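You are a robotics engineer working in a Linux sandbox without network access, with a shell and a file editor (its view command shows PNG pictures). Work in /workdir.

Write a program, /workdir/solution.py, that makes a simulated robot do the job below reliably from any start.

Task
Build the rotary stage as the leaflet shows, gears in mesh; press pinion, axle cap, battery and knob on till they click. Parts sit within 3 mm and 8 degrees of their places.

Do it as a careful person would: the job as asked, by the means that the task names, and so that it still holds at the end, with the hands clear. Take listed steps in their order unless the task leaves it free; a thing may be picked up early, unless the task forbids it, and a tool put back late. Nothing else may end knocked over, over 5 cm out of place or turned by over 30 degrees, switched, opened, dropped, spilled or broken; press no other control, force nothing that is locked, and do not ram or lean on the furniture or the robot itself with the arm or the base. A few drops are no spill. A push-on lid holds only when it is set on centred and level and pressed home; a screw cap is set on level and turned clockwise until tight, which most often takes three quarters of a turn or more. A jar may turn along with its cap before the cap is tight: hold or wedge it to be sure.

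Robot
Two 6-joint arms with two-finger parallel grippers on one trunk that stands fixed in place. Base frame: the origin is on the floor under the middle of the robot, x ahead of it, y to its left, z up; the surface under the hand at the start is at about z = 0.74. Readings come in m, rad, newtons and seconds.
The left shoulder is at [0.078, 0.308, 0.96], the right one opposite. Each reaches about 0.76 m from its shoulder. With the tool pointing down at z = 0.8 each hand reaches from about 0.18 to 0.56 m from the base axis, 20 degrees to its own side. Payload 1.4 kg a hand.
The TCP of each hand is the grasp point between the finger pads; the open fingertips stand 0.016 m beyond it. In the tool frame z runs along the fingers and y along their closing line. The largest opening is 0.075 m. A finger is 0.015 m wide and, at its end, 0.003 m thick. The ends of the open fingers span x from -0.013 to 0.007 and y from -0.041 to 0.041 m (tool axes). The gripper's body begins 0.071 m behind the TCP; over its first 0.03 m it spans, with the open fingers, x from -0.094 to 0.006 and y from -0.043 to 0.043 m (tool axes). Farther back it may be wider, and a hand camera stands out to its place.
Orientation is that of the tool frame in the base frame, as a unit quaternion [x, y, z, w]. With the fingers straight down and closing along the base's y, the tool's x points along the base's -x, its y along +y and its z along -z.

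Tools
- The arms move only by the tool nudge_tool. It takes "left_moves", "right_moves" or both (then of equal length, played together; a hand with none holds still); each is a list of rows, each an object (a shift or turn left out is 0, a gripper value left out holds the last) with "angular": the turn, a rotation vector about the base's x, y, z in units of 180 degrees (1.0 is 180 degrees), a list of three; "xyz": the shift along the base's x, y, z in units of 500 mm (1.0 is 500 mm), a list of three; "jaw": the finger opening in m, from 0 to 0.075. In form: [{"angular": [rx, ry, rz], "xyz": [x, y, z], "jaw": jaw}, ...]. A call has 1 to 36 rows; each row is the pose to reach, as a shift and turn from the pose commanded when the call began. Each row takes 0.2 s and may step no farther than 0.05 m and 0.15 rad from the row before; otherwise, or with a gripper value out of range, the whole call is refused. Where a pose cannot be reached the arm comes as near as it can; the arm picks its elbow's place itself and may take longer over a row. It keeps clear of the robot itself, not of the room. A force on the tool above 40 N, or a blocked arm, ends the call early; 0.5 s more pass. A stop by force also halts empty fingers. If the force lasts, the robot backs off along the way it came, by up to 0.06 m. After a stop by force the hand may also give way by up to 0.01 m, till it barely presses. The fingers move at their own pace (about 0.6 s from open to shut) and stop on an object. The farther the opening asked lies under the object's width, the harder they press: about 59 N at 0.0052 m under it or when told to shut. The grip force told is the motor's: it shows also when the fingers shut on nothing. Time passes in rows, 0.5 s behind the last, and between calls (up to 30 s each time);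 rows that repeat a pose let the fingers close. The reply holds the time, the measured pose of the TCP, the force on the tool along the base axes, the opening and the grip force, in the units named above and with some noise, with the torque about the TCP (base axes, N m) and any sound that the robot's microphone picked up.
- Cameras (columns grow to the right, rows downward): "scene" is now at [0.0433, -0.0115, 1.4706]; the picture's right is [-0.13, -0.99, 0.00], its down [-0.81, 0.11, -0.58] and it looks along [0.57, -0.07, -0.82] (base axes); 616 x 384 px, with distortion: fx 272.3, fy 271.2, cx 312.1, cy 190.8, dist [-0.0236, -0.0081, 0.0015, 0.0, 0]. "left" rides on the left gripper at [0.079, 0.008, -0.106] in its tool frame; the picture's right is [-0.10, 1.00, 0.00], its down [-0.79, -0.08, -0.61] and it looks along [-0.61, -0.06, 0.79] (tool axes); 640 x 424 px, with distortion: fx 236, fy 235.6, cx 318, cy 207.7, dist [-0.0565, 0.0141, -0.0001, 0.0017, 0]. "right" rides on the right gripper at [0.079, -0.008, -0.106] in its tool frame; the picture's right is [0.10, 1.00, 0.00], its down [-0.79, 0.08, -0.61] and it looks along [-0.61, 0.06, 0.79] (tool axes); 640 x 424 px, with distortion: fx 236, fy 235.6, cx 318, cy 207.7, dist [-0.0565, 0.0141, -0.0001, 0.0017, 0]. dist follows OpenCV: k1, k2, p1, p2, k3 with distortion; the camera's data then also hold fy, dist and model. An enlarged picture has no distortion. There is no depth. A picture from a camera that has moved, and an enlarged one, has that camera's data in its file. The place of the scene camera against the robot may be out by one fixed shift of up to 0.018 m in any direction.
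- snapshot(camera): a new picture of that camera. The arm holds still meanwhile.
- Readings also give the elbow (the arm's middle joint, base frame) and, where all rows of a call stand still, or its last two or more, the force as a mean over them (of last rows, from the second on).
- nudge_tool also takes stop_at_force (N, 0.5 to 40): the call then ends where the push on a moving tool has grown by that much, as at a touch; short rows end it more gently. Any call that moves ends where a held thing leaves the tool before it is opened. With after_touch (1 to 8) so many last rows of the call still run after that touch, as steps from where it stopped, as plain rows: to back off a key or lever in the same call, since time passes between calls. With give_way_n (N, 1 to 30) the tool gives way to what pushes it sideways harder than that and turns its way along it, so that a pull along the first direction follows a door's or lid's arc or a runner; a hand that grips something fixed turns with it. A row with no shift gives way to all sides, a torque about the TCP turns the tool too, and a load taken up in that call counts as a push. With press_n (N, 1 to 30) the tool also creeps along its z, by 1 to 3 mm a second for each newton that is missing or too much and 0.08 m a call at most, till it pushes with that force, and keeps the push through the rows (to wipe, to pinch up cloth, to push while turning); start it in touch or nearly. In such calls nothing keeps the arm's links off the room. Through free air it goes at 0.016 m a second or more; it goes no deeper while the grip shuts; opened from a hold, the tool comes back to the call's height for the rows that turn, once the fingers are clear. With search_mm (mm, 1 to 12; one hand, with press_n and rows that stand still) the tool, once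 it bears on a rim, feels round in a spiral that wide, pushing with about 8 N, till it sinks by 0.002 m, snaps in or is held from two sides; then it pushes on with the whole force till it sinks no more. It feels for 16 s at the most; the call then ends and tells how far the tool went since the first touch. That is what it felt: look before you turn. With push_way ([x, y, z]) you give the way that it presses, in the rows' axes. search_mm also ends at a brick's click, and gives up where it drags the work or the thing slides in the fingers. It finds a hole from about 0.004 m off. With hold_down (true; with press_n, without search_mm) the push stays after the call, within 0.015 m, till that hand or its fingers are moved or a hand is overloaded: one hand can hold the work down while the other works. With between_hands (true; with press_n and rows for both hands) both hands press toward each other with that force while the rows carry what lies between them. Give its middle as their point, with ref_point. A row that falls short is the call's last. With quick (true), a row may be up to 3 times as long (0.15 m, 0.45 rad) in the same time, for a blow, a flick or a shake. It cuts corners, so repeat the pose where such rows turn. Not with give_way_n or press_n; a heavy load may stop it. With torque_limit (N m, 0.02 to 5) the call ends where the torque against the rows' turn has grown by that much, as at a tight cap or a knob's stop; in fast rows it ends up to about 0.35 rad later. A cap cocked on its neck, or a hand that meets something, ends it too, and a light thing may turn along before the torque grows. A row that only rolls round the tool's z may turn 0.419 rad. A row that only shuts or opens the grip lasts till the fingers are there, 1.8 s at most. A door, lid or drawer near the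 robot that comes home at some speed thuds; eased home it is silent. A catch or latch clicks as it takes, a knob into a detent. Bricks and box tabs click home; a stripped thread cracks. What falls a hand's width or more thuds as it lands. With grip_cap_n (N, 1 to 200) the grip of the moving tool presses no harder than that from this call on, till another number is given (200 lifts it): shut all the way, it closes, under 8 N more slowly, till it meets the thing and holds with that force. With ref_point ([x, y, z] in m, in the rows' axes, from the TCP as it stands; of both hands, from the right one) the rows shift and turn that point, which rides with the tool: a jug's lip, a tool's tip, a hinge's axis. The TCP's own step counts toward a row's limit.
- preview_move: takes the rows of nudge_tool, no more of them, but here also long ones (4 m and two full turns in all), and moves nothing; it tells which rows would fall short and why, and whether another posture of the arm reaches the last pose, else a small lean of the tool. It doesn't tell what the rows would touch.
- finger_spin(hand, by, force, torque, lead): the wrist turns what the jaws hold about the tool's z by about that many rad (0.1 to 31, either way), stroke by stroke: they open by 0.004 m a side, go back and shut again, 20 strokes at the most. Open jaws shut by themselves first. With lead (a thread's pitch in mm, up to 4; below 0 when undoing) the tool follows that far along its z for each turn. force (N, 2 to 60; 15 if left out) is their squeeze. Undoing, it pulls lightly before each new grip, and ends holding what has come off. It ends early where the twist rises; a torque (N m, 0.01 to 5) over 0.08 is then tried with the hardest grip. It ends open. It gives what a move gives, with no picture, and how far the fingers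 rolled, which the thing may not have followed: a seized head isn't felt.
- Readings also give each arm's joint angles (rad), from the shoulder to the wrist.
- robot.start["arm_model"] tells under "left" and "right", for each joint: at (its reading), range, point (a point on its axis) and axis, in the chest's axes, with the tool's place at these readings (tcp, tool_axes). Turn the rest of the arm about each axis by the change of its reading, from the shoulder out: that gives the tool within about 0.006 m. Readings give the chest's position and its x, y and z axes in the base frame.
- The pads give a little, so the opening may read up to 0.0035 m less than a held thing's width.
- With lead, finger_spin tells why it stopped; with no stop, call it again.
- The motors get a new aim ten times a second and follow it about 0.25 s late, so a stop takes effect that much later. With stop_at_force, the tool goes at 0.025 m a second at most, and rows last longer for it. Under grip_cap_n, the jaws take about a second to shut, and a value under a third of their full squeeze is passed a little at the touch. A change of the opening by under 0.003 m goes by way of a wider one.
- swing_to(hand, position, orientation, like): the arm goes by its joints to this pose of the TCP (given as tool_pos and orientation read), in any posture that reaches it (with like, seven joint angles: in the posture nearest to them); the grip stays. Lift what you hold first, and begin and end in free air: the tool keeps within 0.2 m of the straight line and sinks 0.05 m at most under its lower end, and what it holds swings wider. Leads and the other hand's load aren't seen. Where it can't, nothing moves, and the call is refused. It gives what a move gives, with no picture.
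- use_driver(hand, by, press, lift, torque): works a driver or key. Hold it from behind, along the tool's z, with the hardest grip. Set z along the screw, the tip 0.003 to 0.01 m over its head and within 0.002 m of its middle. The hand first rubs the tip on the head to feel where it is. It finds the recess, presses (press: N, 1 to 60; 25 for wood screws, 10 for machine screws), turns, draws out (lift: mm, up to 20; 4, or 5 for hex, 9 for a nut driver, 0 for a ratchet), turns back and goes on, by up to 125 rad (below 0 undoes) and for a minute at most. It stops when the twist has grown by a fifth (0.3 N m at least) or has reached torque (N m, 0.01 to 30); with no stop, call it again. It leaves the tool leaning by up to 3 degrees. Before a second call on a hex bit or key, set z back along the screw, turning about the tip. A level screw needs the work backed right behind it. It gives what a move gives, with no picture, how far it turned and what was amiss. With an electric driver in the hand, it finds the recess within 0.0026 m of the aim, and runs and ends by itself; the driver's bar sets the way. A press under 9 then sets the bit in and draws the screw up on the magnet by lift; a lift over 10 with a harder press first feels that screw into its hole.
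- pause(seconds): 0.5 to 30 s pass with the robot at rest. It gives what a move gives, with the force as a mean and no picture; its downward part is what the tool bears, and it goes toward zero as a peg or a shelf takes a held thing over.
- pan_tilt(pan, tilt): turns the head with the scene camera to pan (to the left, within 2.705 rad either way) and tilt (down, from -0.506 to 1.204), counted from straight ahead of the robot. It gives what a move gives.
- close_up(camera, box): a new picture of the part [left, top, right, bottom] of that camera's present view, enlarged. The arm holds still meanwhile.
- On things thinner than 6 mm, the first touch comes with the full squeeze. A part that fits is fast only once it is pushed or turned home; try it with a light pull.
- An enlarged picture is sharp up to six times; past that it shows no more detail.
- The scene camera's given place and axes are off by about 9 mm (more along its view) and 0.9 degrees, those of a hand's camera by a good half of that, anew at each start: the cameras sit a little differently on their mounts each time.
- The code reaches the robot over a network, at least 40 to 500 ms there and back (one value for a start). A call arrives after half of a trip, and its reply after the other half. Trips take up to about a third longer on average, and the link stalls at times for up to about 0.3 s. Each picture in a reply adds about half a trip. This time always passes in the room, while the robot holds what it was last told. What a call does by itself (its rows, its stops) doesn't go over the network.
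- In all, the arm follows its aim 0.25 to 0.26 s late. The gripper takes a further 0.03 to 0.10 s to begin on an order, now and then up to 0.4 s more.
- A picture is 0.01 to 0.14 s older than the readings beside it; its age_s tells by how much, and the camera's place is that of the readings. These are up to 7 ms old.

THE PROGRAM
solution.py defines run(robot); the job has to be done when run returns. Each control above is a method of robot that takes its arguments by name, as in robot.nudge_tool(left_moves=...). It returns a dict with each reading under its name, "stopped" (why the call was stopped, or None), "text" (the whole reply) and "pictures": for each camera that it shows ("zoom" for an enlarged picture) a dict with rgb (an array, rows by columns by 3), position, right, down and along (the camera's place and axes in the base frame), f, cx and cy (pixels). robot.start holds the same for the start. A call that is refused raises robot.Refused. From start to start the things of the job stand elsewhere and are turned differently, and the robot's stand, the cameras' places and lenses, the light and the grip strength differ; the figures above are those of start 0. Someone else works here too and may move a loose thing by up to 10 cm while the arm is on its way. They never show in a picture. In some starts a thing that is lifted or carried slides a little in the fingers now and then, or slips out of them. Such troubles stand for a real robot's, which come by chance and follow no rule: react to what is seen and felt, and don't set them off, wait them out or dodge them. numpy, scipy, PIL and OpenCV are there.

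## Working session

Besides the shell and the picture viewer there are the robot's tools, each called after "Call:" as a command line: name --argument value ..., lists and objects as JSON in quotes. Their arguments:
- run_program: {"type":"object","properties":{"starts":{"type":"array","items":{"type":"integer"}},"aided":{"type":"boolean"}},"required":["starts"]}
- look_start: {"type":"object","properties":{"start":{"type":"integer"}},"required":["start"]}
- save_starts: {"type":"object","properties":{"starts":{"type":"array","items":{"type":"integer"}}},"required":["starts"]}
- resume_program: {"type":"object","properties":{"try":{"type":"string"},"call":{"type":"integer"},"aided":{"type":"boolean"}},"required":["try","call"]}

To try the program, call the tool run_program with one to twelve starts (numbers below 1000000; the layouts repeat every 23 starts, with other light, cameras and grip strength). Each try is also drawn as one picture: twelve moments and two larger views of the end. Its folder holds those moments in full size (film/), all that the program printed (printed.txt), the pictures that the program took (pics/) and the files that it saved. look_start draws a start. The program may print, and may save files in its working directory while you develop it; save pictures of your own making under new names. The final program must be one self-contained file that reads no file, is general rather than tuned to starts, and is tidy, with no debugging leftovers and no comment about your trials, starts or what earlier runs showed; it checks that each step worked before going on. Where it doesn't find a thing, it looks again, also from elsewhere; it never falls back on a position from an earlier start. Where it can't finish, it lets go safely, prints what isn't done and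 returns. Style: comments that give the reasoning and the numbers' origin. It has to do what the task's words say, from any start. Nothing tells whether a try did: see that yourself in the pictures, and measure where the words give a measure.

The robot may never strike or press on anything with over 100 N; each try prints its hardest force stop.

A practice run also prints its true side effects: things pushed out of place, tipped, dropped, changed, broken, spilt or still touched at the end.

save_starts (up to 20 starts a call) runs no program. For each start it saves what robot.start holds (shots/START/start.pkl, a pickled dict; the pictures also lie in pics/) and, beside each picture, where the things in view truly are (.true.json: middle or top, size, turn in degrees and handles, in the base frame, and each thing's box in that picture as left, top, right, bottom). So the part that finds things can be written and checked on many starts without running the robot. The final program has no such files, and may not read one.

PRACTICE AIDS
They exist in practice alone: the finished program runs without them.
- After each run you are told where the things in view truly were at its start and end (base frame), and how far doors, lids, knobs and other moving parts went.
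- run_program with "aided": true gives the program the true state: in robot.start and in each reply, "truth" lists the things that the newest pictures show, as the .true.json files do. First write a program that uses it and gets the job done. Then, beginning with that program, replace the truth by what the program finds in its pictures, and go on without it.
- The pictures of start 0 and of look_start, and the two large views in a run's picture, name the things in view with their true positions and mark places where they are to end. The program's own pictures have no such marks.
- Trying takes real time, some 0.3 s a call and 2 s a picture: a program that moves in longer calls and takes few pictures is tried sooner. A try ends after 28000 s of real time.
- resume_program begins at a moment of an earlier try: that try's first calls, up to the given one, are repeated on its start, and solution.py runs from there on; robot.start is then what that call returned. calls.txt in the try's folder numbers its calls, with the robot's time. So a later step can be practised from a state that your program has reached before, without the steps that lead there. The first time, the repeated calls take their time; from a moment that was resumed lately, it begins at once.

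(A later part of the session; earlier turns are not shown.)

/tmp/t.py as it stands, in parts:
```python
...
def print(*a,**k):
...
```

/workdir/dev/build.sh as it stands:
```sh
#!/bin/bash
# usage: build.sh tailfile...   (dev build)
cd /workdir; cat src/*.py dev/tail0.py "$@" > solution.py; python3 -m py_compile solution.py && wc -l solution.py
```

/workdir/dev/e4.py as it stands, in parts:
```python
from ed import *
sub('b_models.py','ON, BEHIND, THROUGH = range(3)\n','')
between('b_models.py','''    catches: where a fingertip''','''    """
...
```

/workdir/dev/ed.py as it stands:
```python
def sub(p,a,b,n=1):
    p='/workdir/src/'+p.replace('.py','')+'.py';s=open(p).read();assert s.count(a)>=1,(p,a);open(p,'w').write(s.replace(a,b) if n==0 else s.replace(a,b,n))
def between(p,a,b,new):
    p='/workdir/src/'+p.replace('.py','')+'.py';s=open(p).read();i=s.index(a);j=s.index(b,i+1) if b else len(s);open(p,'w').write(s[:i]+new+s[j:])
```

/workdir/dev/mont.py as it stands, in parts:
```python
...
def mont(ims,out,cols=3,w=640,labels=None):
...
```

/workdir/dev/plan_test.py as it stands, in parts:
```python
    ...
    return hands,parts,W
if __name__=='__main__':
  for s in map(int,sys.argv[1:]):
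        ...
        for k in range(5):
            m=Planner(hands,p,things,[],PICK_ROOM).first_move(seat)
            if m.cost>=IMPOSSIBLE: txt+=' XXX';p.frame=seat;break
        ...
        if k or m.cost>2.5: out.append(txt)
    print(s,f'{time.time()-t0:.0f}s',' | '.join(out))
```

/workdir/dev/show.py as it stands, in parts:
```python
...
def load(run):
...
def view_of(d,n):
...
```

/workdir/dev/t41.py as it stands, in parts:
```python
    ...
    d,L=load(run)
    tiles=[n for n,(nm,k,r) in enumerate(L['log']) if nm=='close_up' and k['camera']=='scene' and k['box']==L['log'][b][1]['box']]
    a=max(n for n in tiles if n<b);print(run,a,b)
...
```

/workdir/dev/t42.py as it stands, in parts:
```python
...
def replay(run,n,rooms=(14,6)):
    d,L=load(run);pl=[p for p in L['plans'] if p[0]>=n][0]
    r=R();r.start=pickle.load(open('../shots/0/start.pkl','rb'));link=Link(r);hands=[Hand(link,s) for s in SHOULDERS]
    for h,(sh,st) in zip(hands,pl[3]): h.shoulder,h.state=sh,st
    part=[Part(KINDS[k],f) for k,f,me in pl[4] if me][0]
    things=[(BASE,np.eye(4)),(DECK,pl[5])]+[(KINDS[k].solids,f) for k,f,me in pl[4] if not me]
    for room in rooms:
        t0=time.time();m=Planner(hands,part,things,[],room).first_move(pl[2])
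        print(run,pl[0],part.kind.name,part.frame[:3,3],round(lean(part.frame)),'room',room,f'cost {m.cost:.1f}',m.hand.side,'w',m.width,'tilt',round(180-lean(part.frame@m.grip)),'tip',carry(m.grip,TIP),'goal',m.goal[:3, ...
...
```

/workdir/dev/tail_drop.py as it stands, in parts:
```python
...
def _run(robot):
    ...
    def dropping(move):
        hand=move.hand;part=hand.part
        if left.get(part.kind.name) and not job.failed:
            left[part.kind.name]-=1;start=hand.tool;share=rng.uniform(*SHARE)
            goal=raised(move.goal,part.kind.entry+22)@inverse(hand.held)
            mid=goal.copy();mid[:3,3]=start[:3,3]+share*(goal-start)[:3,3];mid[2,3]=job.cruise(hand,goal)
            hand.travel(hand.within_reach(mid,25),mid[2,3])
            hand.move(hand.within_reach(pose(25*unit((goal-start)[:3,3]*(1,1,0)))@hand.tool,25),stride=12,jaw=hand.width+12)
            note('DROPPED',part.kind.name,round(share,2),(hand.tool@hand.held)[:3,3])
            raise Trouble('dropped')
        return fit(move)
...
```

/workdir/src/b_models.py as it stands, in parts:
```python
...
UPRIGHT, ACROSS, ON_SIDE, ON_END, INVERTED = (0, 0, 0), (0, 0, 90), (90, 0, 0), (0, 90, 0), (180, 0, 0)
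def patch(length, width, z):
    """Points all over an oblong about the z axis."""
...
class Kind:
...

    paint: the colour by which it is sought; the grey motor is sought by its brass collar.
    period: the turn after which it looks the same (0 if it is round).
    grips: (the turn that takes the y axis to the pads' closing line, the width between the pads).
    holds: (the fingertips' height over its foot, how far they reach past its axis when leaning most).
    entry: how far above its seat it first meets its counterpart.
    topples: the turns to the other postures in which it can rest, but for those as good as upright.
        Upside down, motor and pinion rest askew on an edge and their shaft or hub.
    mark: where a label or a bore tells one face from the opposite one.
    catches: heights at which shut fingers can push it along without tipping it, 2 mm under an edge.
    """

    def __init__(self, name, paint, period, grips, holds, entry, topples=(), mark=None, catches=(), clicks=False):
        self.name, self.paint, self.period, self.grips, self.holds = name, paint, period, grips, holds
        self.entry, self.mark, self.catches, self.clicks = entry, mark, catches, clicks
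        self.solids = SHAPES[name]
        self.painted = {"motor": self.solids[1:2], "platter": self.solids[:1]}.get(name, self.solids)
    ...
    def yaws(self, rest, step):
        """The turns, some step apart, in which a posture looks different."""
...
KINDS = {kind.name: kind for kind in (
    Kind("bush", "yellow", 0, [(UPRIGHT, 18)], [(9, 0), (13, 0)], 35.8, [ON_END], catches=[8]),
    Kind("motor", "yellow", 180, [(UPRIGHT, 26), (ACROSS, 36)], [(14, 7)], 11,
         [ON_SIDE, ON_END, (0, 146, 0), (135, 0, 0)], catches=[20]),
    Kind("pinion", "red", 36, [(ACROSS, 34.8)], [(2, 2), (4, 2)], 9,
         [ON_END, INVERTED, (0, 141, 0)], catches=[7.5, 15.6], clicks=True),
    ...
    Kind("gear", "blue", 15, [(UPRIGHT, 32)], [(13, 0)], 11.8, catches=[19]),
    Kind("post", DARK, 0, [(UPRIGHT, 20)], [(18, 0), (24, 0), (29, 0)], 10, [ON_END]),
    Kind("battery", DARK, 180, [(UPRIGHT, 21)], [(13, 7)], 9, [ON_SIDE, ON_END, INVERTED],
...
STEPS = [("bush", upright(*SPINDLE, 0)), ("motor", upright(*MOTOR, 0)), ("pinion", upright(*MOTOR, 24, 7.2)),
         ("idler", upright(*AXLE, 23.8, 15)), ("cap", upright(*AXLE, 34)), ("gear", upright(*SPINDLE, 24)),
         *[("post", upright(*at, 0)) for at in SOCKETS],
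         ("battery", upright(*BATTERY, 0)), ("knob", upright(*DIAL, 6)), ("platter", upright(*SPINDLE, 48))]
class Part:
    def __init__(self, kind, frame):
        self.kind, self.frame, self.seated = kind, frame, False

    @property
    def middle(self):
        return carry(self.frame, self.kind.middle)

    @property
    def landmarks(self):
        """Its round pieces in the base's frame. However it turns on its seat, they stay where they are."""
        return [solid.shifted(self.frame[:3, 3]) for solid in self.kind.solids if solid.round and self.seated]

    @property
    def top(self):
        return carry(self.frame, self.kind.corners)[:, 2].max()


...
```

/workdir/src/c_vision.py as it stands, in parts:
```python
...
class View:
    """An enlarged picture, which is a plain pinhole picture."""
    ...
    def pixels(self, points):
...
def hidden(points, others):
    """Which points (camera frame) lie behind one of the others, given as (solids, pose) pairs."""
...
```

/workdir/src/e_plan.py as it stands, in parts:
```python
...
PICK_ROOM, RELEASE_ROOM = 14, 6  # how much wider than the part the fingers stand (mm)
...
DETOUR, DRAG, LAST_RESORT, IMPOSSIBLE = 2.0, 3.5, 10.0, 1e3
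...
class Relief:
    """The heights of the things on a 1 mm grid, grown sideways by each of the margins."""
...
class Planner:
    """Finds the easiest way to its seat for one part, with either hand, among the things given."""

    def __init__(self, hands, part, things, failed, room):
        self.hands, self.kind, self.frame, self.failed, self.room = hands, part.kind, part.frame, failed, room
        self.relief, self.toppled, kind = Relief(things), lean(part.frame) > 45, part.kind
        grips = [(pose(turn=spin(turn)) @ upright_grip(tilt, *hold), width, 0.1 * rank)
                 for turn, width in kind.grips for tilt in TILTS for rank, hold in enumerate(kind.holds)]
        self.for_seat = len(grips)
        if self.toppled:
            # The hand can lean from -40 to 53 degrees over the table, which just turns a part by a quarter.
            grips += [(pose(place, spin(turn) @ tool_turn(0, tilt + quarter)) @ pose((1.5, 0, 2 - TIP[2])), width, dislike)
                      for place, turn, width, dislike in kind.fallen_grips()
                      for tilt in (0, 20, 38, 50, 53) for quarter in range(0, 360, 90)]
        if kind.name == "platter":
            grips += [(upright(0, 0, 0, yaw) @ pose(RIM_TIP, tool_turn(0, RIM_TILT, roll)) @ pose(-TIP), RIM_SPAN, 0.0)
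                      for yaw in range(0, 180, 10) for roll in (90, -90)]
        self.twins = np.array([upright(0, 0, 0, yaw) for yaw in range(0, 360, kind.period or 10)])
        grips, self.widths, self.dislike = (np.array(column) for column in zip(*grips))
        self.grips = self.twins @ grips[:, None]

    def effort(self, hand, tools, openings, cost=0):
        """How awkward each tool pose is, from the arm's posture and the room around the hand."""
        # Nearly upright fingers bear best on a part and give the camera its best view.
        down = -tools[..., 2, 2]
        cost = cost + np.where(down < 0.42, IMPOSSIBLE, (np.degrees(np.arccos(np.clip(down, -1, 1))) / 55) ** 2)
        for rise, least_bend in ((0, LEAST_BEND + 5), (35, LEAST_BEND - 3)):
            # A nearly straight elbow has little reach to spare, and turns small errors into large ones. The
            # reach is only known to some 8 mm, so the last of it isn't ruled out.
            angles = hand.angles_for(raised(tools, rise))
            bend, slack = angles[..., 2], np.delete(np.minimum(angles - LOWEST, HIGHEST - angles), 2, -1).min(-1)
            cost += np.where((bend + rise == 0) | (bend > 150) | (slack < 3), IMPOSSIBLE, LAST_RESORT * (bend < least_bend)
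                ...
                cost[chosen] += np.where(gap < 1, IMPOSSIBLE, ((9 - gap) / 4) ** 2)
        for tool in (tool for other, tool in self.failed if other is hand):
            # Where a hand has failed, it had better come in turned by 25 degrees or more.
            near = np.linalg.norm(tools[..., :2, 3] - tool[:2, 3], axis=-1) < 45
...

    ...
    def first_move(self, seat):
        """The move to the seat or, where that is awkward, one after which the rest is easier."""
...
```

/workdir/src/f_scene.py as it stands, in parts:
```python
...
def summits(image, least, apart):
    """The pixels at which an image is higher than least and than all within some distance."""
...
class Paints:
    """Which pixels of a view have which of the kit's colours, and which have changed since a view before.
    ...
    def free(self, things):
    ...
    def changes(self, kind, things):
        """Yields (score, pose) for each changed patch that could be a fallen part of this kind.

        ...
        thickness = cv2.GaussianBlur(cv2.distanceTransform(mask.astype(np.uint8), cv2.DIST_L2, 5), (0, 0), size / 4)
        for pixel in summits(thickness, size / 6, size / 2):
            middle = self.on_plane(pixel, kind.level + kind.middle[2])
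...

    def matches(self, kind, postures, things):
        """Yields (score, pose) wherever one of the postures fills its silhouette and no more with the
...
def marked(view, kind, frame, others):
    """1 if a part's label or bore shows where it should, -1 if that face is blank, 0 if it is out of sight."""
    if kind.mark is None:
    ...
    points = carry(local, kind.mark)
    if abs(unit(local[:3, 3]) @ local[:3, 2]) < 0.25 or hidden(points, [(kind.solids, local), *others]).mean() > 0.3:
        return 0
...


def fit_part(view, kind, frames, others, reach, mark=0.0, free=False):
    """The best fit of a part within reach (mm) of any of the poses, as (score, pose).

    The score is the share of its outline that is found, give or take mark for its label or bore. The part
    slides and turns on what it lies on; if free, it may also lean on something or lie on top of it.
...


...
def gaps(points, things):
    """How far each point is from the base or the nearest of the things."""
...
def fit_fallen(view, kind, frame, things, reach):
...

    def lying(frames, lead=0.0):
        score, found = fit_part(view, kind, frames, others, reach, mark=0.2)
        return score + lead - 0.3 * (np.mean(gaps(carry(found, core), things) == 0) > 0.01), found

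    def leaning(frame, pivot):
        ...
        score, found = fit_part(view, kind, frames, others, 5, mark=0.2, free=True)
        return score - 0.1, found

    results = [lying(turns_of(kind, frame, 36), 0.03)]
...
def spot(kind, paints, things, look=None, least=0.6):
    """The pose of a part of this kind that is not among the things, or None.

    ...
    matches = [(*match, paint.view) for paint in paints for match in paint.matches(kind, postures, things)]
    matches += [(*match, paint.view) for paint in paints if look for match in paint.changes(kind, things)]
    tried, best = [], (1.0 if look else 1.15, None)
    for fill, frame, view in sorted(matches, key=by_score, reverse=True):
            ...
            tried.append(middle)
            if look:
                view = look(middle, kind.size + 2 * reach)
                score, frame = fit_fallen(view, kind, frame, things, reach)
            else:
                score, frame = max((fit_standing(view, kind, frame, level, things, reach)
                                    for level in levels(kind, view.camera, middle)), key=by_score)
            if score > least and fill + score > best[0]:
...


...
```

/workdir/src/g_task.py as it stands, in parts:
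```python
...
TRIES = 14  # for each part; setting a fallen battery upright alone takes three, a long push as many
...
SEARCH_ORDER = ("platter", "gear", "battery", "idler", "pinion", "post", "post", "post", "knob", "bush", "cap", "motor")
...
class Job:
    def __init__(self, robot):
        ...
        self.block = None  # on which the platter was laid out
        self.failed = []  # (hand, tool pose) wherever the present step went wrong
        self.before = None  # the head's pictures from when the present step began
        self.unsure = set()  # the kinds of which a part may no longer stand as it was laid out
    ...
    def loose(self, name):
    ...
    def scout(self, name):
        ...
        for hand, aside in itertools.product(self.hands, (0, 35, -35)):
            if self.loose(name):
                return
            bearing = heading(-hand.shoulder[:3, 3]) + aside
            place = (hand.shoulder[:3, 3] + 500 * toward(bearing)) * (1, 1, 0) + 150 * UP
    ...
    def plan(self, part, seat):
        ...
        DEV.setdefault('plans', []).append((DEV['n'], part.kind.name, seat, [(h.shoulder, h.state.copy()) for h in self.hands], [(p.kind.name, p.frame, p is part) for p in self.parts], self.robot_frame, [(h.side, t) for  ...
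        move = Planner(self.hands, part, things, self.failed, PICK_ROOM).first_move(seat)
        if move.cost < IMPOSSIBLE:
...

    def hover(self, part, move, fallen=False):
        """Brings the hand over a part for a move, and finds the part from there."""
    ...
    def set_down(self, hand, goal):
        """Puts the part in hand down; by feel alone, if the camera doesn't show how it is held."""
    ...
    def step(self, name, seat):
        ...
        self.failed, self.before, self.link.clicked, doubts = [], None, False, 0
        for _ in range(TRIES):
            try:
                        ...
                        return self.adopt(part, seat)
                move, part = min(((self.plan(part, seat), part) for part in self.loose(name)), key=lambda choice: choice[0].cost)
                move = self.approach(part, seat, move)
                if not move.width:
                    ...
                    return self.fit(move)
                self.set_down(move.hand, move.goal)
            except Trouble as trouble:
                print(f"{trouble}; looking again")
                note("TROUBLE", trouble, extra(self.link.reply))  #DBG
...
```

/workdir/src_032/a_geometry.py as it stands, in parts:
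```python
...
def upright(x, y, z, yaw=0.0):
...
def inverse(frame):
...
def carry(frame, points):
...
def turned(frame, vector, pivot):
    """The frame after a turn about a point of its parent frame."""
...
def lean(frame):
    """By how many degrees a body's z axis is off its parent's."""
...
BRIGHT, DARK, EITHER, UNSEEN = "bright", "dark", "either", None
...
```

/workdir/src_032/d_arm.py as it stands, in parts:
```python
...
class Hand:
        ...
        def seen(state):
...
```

View /workdir/pics/m.png

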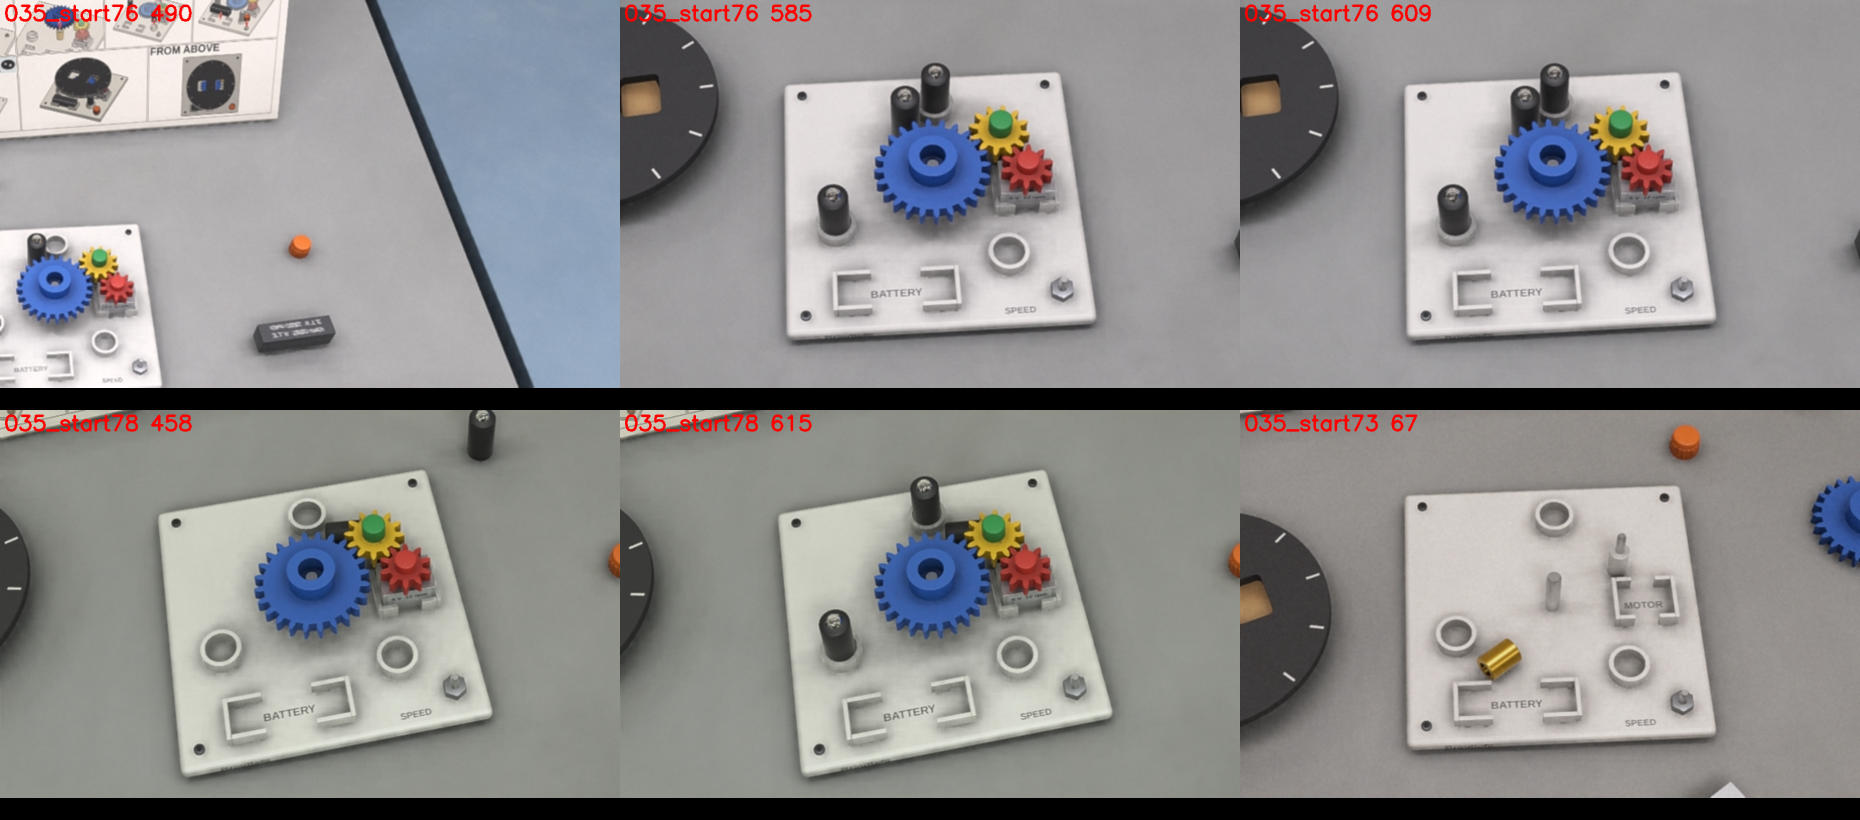

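```bash
cd /workdir/dev; cat > /tmp/e.py <<'EOF'
from ed import *
sub('b_models','''[(18, 0), (24, 0), (29, 0)], 10, [ON_END]),''','''[(18, 0), (24, 0), (29, 0)], 10, [ON_END], patch(8, 8, 44)),''')
sub('b_models','''    mark: where a label or a bore tells''','''    mark: where a label, a bore or a ball tells''')
sub('f_scene','''hidden(points, [(kind.solids, local), *others]).mean()''','''hidden(points, [(kind.solids[:1], local), *others]).mean()''')
sub('f_scene','''"""1 if a part's label or bore shows''','''"""1 if a part's mark shows''')
sub('f_scene','''give or take mark for its label or bore.''','''give or take mark for its mark.''')
sub('b_models','''    @property
    def top(self):''','''    @property
    def readings(self):
        """The poses that it may be taken to have: a toppled bush or idler is alike at both ends."""
        alike = self.kind.name in ("bush", "idler") and lean(self.frame) > 45
        return [self.frame] + [turned(self.frame, 180 * self.frame[:3, 0], self.middle)] * alike

    @property
    def top(self):''')
sub('e_plan','''    def __init__(self, hands, part, things, failed, room):
        self.hands, self.kind, self.frame, self.failed, self.room = hands, part.kind, part.frame, failed, room
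        self.relief, self.toppled, kind = Relief(things), lean(part.frame) > 45, part.kind''','''    def __init__(self, hands, kind, frame, things, tried, room):
        self.hands, self.kind, self.frame, self.tried, self.room = hands, kind, frame, tried, room
        self.relief, self.toppled = Relief(things), lean(frame) > 45''')
sub('e_plan','''in self.failed if other is hand):
            # Where a hand has failed, it had better come in turned by 25 degrees or more.''','''in self.tried if other is hand):
            # Where a hand has been before, it had better come in turned by 25 degrees or more.''')
between('g_task','''        move = Planner(self.hands, part''','''    def hover(''','''        for room in (PICK_ROOM, RELEASE_ROOM):  # in a tight spot the fingers have to do with less
            move, part.frame = min(((Planner(self.hands, part.kind, frame, things, self.tried, room).first_move(seat), frame)
                                    for frame in part.readings), key=lambda choice: choice[0].cost)
            if move.cost < IMPOSSIBLE:
                break
        return move

''')
sub('g_task','self.failed','self.tried',0)
sub('g_task','''# (hand, tool pose) wherever the present step went wrong''','''# (hand, tool pose) wherever the present step went wrong or needed yet another grip''')
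sub('g_task','''                self.set_down(move.hand, move.goal)
''','''                self.set_down(move.hand, move.goal)
                self.tried += [(move.hand, move.goal @ move.grip)] * bool(attempt)
''')
sub('g_task','''        for _ in range(TRIES):''','''        for attempt in range(TRIES):''')
sub('g_task','''                move, part = min(((self.plan(part, seat), part) for part in self.loose(name)), key=lambda choice: choice[0].cost)
''','''                # A post that has fallen onto the base goes first, before the others hem it in.
                move, part = min(((self.plan(part, seat), part) for part in self.loose(name)),
                                 key=lambda choice: choice[0].cost - 3 * LAST_RESORT * (np.abs(choice[1].middle[:2]).max() < 100))
''')
sub('g_task','''            if self.loose(name):
                return
            bearing''','''            if sum(part.kind.name == name for part in self.parts) == SEARCH_ORDER.count(name):
                return
            bearing''')
EOF
python3 - < /tmp/e.py; sed -i 's/job.failed/job.tried/' tail_drop.py
sed -i 's/Planner(hands,p,things,\[\],PICK_ROOM)/Planner(hands,p.kind,p.frame,things,[],PICK_ROOM)/' plan_test.py; sed -i 's/Planner(hands,part,things/Planner(hands,part.kind,part.frame,things/' t42.py
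cat > t43.py <<'EOF'
"""replay of the head's search: t43.py run:call:name"""
from show import *
import time,common
np.set_printoptions(precision=1,suppress=True,linewidth=200)
common.note=print
def V(d,L,n):
    v=View(view_of(d,n));v.camera=L['cams'][n];v.height_doubt=.7;return v
def replay(run,n0,name):
    d,L=load(run);S=[n for n,(nm,k,r) in enumerate(L['log']) if nm=='close_up' and k['camera']=='scene']
    first=[n for n in S if n+3 in S and n+1 in S and n+2 in S and L['log'][n][1]['box'][2]-L['log'][n][1]['box'][0]>170 and L['log'][n-1][1].get('box',[0,0,999])[2]-L['log'][n-1][1].get('box',[0])[0]<170]
    b=min(n for n in first if n>=n0);a=max(n for n in first if n<b)
    P=[Paints(V(d,L,b+k),V(d,L,a+k)) for k in range(4)]
    pl=[p for p in L['plans'] if p[0]>=b][0][4]
    things=[(KINDS[n].solids,f) for n,f,me in pl if n!=name or any(np.linalg.norm((f-s)[:3,3])<.1 for _,s in STEPS)]
    zooms=[];n=b+4
    while n in S: zooms.append(V(d,L,n));n+=1
    def look(m,margin):
        print(' look',m)
        room=lambda v:np.minimum(*(lambda px:(px,v.size-px))(v.pixels(carry(inverse(v.camera),m)))).min()
        good=[v for v in zooms if room(v)>150]
        return max(good or [p.view for p in P],key=room)
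    print('==',run,a,b)
    for k in range(SEARCH_ORDER.count(name)-sum(t[0] is KINDS[name].solids for t in things)):
        t0=time.time();f=spot(KINDS[name],P,things,look);print('FOUND',None if f is None else (f[:3,3],round(lean(f))),f'{time.time()-t0:.0f}s')
        if f is not None: things.append((KINDS[name].solids,f))
if __name__=='__main__':
    for a in sys.argv[1:]:
        run,n,name=a.split(':');replay(run,int(n),name)
EOF
python3 t43.py 035_start76:486:post 035_start76:608:post 035_start78:455:post 033_start75:554:post
```

```text
== 035_start76 470 490
 look [-331.6  -64.7    9.4]
   postures [(1.22, 0), (1.19, 0), (0.8, 90)]
FOUND (array([-331.8,  -63.9,  -12.5]), 0) 3s
 look [-77.9 170.5   9.4]
   postures [(1.23, 0), (1.2, 0), (1.08, 90)]
FOUND (array([-77.8, 171.4, -12.9]), 0) 3s
 look [-13.9  59.4   9.4]
   postures [(0.89, 0), (1.15, 0), (0.61, 0), (0.96, 90), (0.64, 90), (0.85, 81), (1.1, 6)]
FOUND (array([-15.1,  52.3,  -0.3]), 0) 4s
== 035_start76 592 610
 look [-13.9  59.4   9.4]
   postures [(0.89, 0), (1.15, 0), (0.56, 0), (0.96, 90), (0.64, 90), (0.86, 79), (1.1, 10)]
FOUND (array([-15. ,  52.2,  -0.3]), 0) 4s
== 035_start78 441 459
 look [145.6 112.9   9.4]
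   postures [(1.23, 0), (1.2, 0), (1.07, 90)]
FOUND (array([146.1, 115. , -12.7]), 0) 3s
 look [-381.7 -131.3    9.4]
   postures [(1.23, 0), (1.2, 0), (0.74, 90)]
FOUND (array([-383.1, -130.1,  -12.5]), 0) 3s
 look [-226.5  274.5   -2. ]
   postures [(0.43, 90), (0.25, 0), (0.46, 90)]
 look [ 455.5 -140.6   -2. ]
   postures [(0.36, 90), (0.0, 0), (0.35, 90)]
 look [-269.9  -18.4   -2. ]
   postures [(0.57, 90), (-0.3, 0), (0.5, 90), (0.45, 66), (0.47, 88)]
 look [-239.4  -11.8   -2. ]
   postures [(0.53, 90), (-0.11, 0), (0.55, 90), (0.51, 82), (0.54, 86)]
 look [-226.6  260.9   -2. ]
   postures [(0.54, 90), (0.44, 0), (0.51, 90)]
 look [-69.9 291.8  -2. ]
   postures [(0.45, 90), (0.43, 0), (0.44, 90)]
FOUND None 7s
== 033_start75 521 556
 look [-216.5  -71.8   -2. ]
   postures [(1.04, 90), (0.33, 0), (0.9, 90), (1.09, 86), (1.09, 86)]
FOUND (array([-223.3,  -50.1,   -4.9]), 86) 3s
```

```bash
cd /workdir/dev; python3 - <<'EOF'
from t43 import *
d,L=load('035_start78');a,b=441,459
P=[Paints(V(d,L,b+k),V(d,L,a+k)) for k in range(4)]
pl=[p for p in L['plans'] if p[0]>=b][0][4]
things=[(KINDS[n].solids,f) for n,f,me in pl if not(n=='post' and lean(f)>5)]
kind=KINDS['post']
for p in P: print('chg',[(s,f[:2,3]) for s,f in p.changes(kind,things)])
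postures=[upright(0,0,kind.level,yaw)@rest for rest in kind.rests for yaw in (kind.yaws(rest,30) if 30<lean(rest)<150 else [0])]
M=sorted([m for p in P for m in p.matches(kind,postures,things)],key=by_score)[::-1];seen=[]
for s,f in M:
    m=carry(f,kind.middle)
    if s>.15 and all(np.linalg.norm(m-o)>12 for o in seen): seen.append(m);print(round(s,2),m,round(lean(f)))
mont([np.dstack([p.view.rgb[...,2]*.7,np.maximum(p.view.rgb[...,1]*.7,200*p.masks[DARK]*p.free(things)),np.maximum(p.view.rgb[...,0]*.7,255*p.changed)]).astype(np.uint8) for p in P],'/workdir/pics/m.png',2,800)
EOF
```

```text
chg []
chg []
chg []
chg []
0.58 [-226.5  274.5   -2. ] 90
0.52 [ 455.5 -140.6   -2. ] 90
0.52 [-269.9  -18.4   -2. ] 90
0.52 [-239.4  -11.8   -2. ] 90
0.5 [-226.6  260.9   -2. ] 90
0.5 [-69.9 291.8  -2. ] 90
0.49 [-69.9 280.5   9.4] 0
0.49 [-117.7  278.4   -2. ] 90
0.47 [ 60.1 257.9  -2. ] 90
0.47 [ 49.  271.5  -2. ] 90
0.47 [-115.   265.4    9.4] 0
0.46 [ 455.3 -165.9   -2. ] 90
0.46 [455.7 -56.3  -2. ] 90
0.46 [455.6  38.7  -2. ] 90
0.45 [ 456.3 -119.1   -2. ] 90
0.45 [455.2 -77.1  -2. ] 90
0.45 [455.5 -39.8  -2. ] 90
0.45 [455.2  16.5  -2. ] 90
0.45 [455.7  94.4  -2. ] 90
0.45 [ 83.2 297.7  -2. ] 90
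0.45 [457.7  -6.5  -2. ] 90
0.44 [455.5  68.6  -2. ] 90
0.44 [455.4 149.3  -2. ] 90
0.44 [457.5 119.3  -2. ] 90
0.44 [-298.4  -14.5   -2. ] 90
0.44 [454.5 176.6  -2. ] 90
0.43 [456.4 241.5  -2. ] 90
0.43 [-224.3   -5.1   -2. ] 90
0.42 [ 81.2 268.6  -2. ] 90
0.42 [-253.7  -18.3   -2. ] 90
0.42 [-281.9  -17.7   -2. ] 90
0.42 [-206.6   18.7   -2. ] 90
0.41 [-74.3 279.3  -2. ] 90
0.41 [-214.7  264.9   -2. ] 90
0.41 [ 83.9 271.7   9.4] 0
0.41 [ 46.3 258.9   9.4] 0
0.4 [-214.9    7.5   -2. ] 90
0.39 [-102.   261.1   -2. ] 90
0.37 [-212.7  258.6    9.4] 0
0.37 [  26.5 -214.2   -2. ] 90
0.35 [20.1 37.6  9.4] 0
0.34 [32.7 57.5 -2. ] 90
0.33 [ -90.6 -214.    -2. ] 90
0.33 [-321.4 -213.8   -2. ] 90
0.33 [-390.4 -213.8   -2. ] 90
0.33 [-191.4 -214.    -2. ] 90
0.33 [-302.1 -213.9   -2. ] 90
0.33 [-354.4 -213.9   -2. ] 90
0.33 [ -48.7 -213.8   -2. ] 90
0.33 [ 159.9 -214.2   -2. ] 90
0.33 [-496.5 -221.2   -2. ] 90
0.33 [ 315.1 -214.4   -2. ] 90
0.33 [ 540.6 -221.9   -2. ] 90
0.33 [-266.  -213.8   -2. ] 90
0.33 [   4.6 -214.4   -2. ] 90
0.33 [ -26.3 -214.2   -2. ] 90
0.32 [ 233.7 -214.1   -2. ] 90
0.32 [ 271.9 -214.2   -2. ] 90
0.32 [ -71.8 -214.2   -2. ] 90
0.32 [ 457.9 -180.4   -2. ] 90
0.32 [ 291.5 -214.1   -2. ] 90
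0.32 [-534.6 -221.2   -2. ] 90
0.32 [  40.1 -214.5   -2. ] 90
0.32 [-178.2 -214.1   -2. ] 90
0.32 [ 185.8 -214.1   -2. ] 90
0.32 [-369.7 -213.9   -2. ] 90
0.32 [  69.6 -214.3   -2. ] 90
0.32 [-572.1 -221.2   -2. ] 90
0.32 [ 493.8 -221.9   -2. ] 90
0.32 [-122.5 -214.2   -2. ] 90
0.32 [ 8.3 50.3 -2. ] 90
0.32 [-238.6 -213.9   -2. ] 90
0.32 [ 400.2 -221.5   -2. ] 90
0.32 [ 258.6 -214.1   -2. ] 90
0.32 [-519.2 -221.4   -2. ] 90
0.32 [ 523.8 -222.    -2. ] 90
0.31 [ 104.3 -214.4   -2. ] 90
0.31 [21.7 41.2 -2. ] 90
0.31 [-418.5 -213.9   -2. ] 90
0.3 [ 454.8 -101.2   -2. ] 90
0.29 [ 325.2 -154.7   -2. ] 90
0.29 [ 317.2 -161.3    9.4] 0
0.29 [455.3 206.3  -2. ] 90
0.28 [-120.5  266.2   -2. ] 90
0.28 [454.7 -18.7  -2. ] 90
0.25 [-289.8  -21.2    9.4] 0
0.23 [-256.    -5.8   -2. ] 90
0.23 [ 312.7 -164.2   -2. ] 90
0.23 [-283.2   -4.9   -2. ] 90
0.23 [-261.7  -17.4    9.4] 0
0.23 [20.6 53.7 -2. ] 90
0.21 [-245.8  -14.6    9.4] 0
0.19 [-598.4  107.2   -2. ] 90
0.19 [-220.5    2.1    9.4] 0
0.19 [  50.7 -220.6    9.4] 0
0.19 [ 554.2 -224.4    9.4] 0
0.19 [  17.2 -220.7    9.4] 0
0.19 [-560.6 -224.4    9.4] 0
0.19 [ 508.5 -224.5    9.4] 0
0.19 [ -13.7 -220.3    9.4] 0
0.18 [ 112.2 -221.     9.4] 0
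0.18 [  80.  -221.6    9.4] 0
0.18 [ 484.3 -224.2    9.4] 0
0.18 [-522.  -224.8    9.4] 0
0.18 [ 144.7 -220.5    9.4] 0
0.18 [-127.4 -219.6    9.4] 0
0.18 [ 395.5 -224.3    9.4] 0
0.18 [-554.7 -234.5   -2. ] 90
0.18 [-355.7 -218.7    9.4] 0
0.18 [-507.  -225.     9.4] 0
0.18 [ -46.5 -221.4    9.4] 0
0.17 [ 316.1 -220.2    9.4] 0
0.17 [ 349.6 -217.2   -2. ] 90
0.17 [ 291.7 -218.5    9.4] 0
0.17 [-230.  -218.2    9.4] 0
0.17 [-187.2 -219.4    9.4] 0
0.17 [-386.7 -217.4    9.4] 0
0.17 [-327.9 -218.2    9.4] 0
0.17 [-469.8 -225.     9.4] 0
0.17 [ 211.8 -220.5    9.4] 0
0.17 [-400.2 -218.7    9.4] 0
0.17 [-224.1   18.3   -2. ] 90
0.17 [ 183.6 -219.     9.4] 0
0.17 [-164.3 -219.7    9.4] 0
0.17 [-304.  -218.9    9.4] 0
0.17 [ 236.9 -219.3    9.4] 0
0.17 [-431.8 -215.8   -2. ] 90
0.16 [ 128.8 -218.3   -2. ] 90
0.16 [-269.  -217.7    9.4] 0
0.16 [ 300.6 -162.9   -2. ] 90
0.16 [ 142.8 -214.6   -2. ] 90
0.16 [ 335.5 -215.7   -2. ] 90
0.16 [-475.  -223.1   -2. ] 90
0.16 [47.9  3.3  9.4] 0
0.16 [ -84.  -219.5    9.4] 0
0.16 [  90.3 -214.3   -2. ] 90
0.16 [ 204.8 -216.6   -2. ] 90
0.16 [ 458.9 -220.3   -2. ] 90
0.16 [ 507.1 -230.6   -2. ] 90
0.15 [-163.2 -215.6   -2. ] 90
0.15 [-145.7 -217.6   -2. ] 90
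0.15 [-599.8   92.9   -2. ] 90
0.15 [ 363.  -217.9   -2. ] 90
0.15 [-600.6   75.1   -2. ] 90
0.15 [-288.5 -214.3   -2. ] 90
```

View /workdir/pics/m.png

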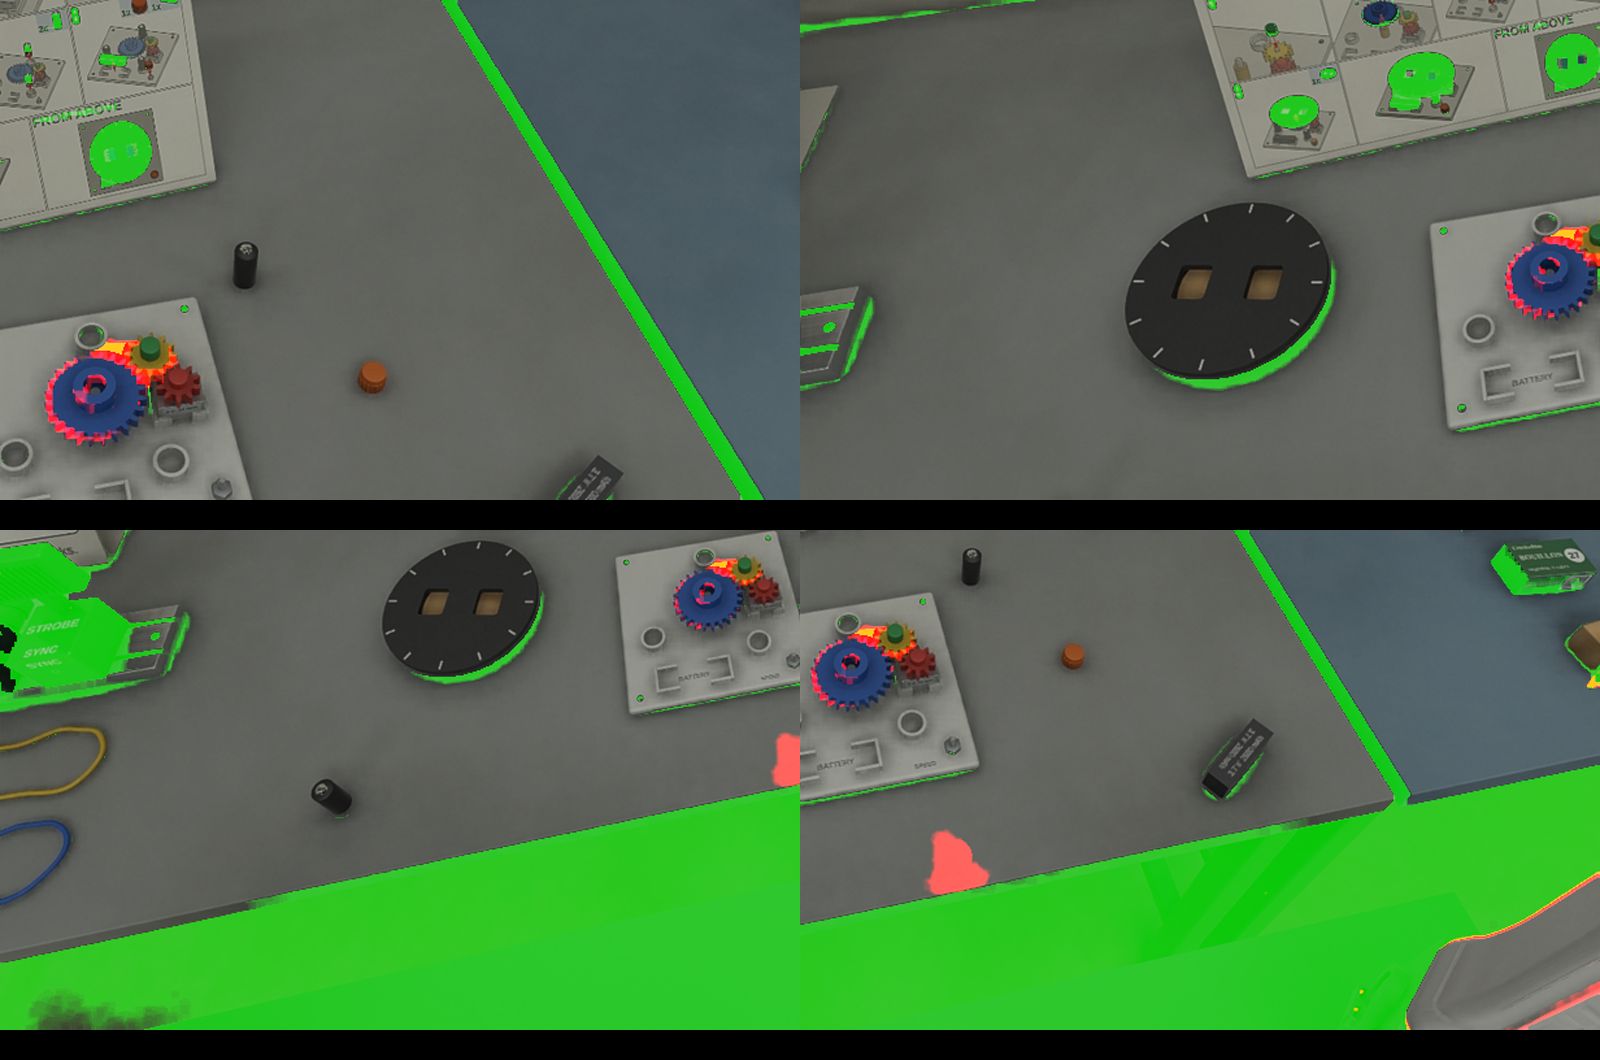

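```bash
cd /workdir/dev; cat > /tmp/e.py <<'EOF'
from ed import *
sub('f_scene','summits(thickness, size / 6, size / 2)','summits(thickness, 1.5 * self.scale, size / 2)')
sub('f_scene','''    matches += [(*match, paint.view) for paint in paints if look for match in paint.changes(kind, things)]
''','''    if look:
        # Shadows and print have their paint too, but they were there before.
        changes = [(*match, paint.view) for paint in paints for match in paint.changes(kind, things)]
        matches = changes + [(fill - 0.2 * all(np.linalg.norm((frame - other)[:2, 3]) > 2 * kind.size for _, other, _ in changes),
                              frame, view) for fill, frame, view in matches]
''')
sub('g_task','''        self.tried, self.before, self.link.clicked, doubts = [], None, False, 0
''','''        self.tried, self.link.clicked, doubts = [], False, 0
        if not any(part.seated and part.kind.name == name for part in self.parts):
            self.before = None
''')
sub('g_task','''from when the present step began''','''from before the present kind of part was handled''')
EOF
python3 - < /tmp/e.py; python3 t43.py 035_start76:486:post 035_start78:455:post 033_start75:554:post 033_start75:448:post 035_start78:325:cap 035_start76:257:idler 035_start76:165:pinion 035_start78:111:motor | grep -v 'postures \[(1.2' | cut -c1-170
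```

```text
== 035_start76 470 490
 look [-13.9  59.4   9.4]
   postures [(0.89, 0), (1.15, 0), (0.61, 0), (0.96, 90), (0.64, 90), (0.85, 81), (1.1, 6)]
FOUND (array([-15.1,  52.3,  -0.3]), 0) 4s
 look [-331.6  -64.7    9.4]
FOUND (array([-331.8,  -63.9,  -12.5]), 0) 3s
 look [-77.9 170.5   9.4]
FOUND (array([-77.8, 171.4, -12.9]), 0) 3s
== 035_start78 441 459
 look [145.6 112.9   9.4]
FOUND (array([146.1, 115. , -12.7]), 0) 3s
 look [-381.7 -131.3    9.4]
FOUND (array([-383.1, -130.1,  -12.5]), 0) 3s
 look [22.7 53.1  9.4]
   postures [(0.8, 0), (0.74, 0), (0.5, 0), (0.54, 90), (0.91, 90), (0.93, 14), (0.84, 81)]
FOUND (array([33.3, 37.3, -9.3]), 14) 4s
== 033_start75 521 556
 look [-216.5  -71.8   -2. ]
   postures [(1.04, 90), (0.33, 0), (0.9, 90), (1.09, 86), (1.09, 86)]
FOUND (array([-223.3,  -50.1,   -4.9]), 86) 3s
== 033_start75 433 452
 look [-417.9  -34.4    9.4]
FOUND (array([-418.9,  -33.4,  -13. ]), 0) 2s
 look [-169.4 -113.2   -2. ]
   postures [(0.59, 90), (1.2, 0), (0.7, 90)]
FOUND (array([-162.2, -123.2,  -12.4]), 0) 2s
 look [-216.6  -73.5   -2. ]
   postures [(0.72, 90), (0.28, 0), (0.87, 90), (0.69, 89), (1.09, 88)]
FOUND (array([-224.4,  -48.5,   -7.1]), 88) 3s
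== 035_start78 306 329
 look [-22.7  -0.5  -4. ]
   postures [(0.35, 90), (0.91, 0), (1.01, 90), (0.7, 180), (-0.1, 0), (1.1, 113)]
FOUND (array([-22.5, -16.8,  15.6]), 113) 1s
== 035_start76 242 261
 look [268.3 -21.3  -7.2]
   postures [(-0.03, 0), (-0.06, 0), (0.17, 0), (-0.06, 90), (0.21, 90), (0.13, 11), (0.85, 119)]
FOUND (array([264.5, -27.3,  14.7]), 119) 3s
== 035_start76 150 169
 look [148.2  77.3   5.4]
   postures [(0.42, 90), (0.38, 0), (0.45, 90), (0.34, 180), (0.43, 142), (0.81, 158), (0.36, 91)]
 look [150.7  86.   -7.3]
   postures [(0.08, 0), (0.38, 0), (0.45, 90), (0.34, 180), (0.45, 141), (0.33, 90), (0.81, 158)]
FOUND (array([147.7,  81.9,   2.9]), 158) 6s
== 035_start78 97 115
 look [193.8 -24.9  -1. ]
   postures [(0.39, 0), (0.34, 0), (0.51, 91), (0.58, 90), (0.77, 145), (0.41, 135), (0.41, 81), (0.66, 143)]
 look [160.2 -59.4  -1. ]
   postures [(0.13, 0), (0.17, 0), (0.22, 90), (0.19, 90), (0.33, 148), (0.31, 135)]
FOUND (array([202.1, -27.2,  16.1]), 146) 7s
```

```bash
cd /workdir/dev; cat > /tmp/e.py <<'EOF'
from ed import *
sub('f_scene','''    def lying(frames, lead=0.0):
        score, found = fit_part(view, kind, frames, others, reach, mark=0.2)
        return score + lead - 0.3 * (np.mean(gaps(carry(found, core), things) == 0) > 0.01), found
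''','''    def sunk(frame):
        return np.mean(gaps(carry(frame, core), things) == 0)

    def lying(frames, lead=0.0):
        score, found = fit_part(view, kind, frames, others, reach, mark=0.2)
        return score + lead - 0.3 * (sunk(found) > 0.01), found
''')
sub('f_scene','''        return score - 0.1, found
''','''        return score - 0.1 - min(0.2, sunk(found)), found
''')
EOF
python3 - < /tmp/e.py; python3 t43.py 035_start78:455:post 035_start78:325:cap 035_start76:257:idler 035_start76:165:pinion 035_start76:382:gear 035_start78:394:gear | grep -v 'postures \[(1.2\|look' | cut -c1-170; cd ..; dev/build.sh
```

```text
== 035_start78 441 459
FOUND (array([146.1, 115. , -12.7]), 0) 3s
FOUND (array([-383.1, -130.1,  -12.5]), 0) 3s
   postures [(0.8, 0), (0.74, 0), (0.5, 0), (0.54, 90), (0.91, 90), (0.81, 14), (0.84, 81)]
FOUND (array([ 2.8, 51.9, 43.6]), 90) 4s
== 035_start78 306 329
   postures [(0.35, 90), (0.91, 0), (1.01, 90), (0.7, 180), (-0.1, 0), (1.1, 113)]
FOUND (array([-22.5, -16.8,  15.6]), 113) 1s
== 035_start76 242 261
   postures [(-0.03, 0), (-0.06, 0), (0.17, 0), (-0.06, 90), (0.21, 90), (-0.07, 11), (0.85, 119)]
FOUND (array([264.5, -27.3,  14.7]), 119) 3s
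== 035_start76 150 169
   postures [(0.42, 90), (0.38, 0), (0.45, 90), (0.34, 180), (0.43, 142), (0.81, 158), (0.36, 91)]
   postures [(0.08, 0), (0.38, 0), (0.45, 90), (0.34, 180), (0.45, 141), (0.33, 90), (0.81, 158)]
FOUND (array([147.7,  81.9,   2.9]), 158) 6s
== 035_start76 367 386
   postures [(0.05, 3), (0.02, 3), (0.32, 2), (0.85, 16), (0.26, 11)]
FOUND (array([106.4,  43.4,  -2.1]), 16) 4s
== 035_start78 379 398
   postures [(0.03, 1), (0.31, 1), (0.85, 18), (0.32, 14)]
FOUND (array([-29.1,  33.2,  10.8]), 18) 4s
2131 solution.py
```

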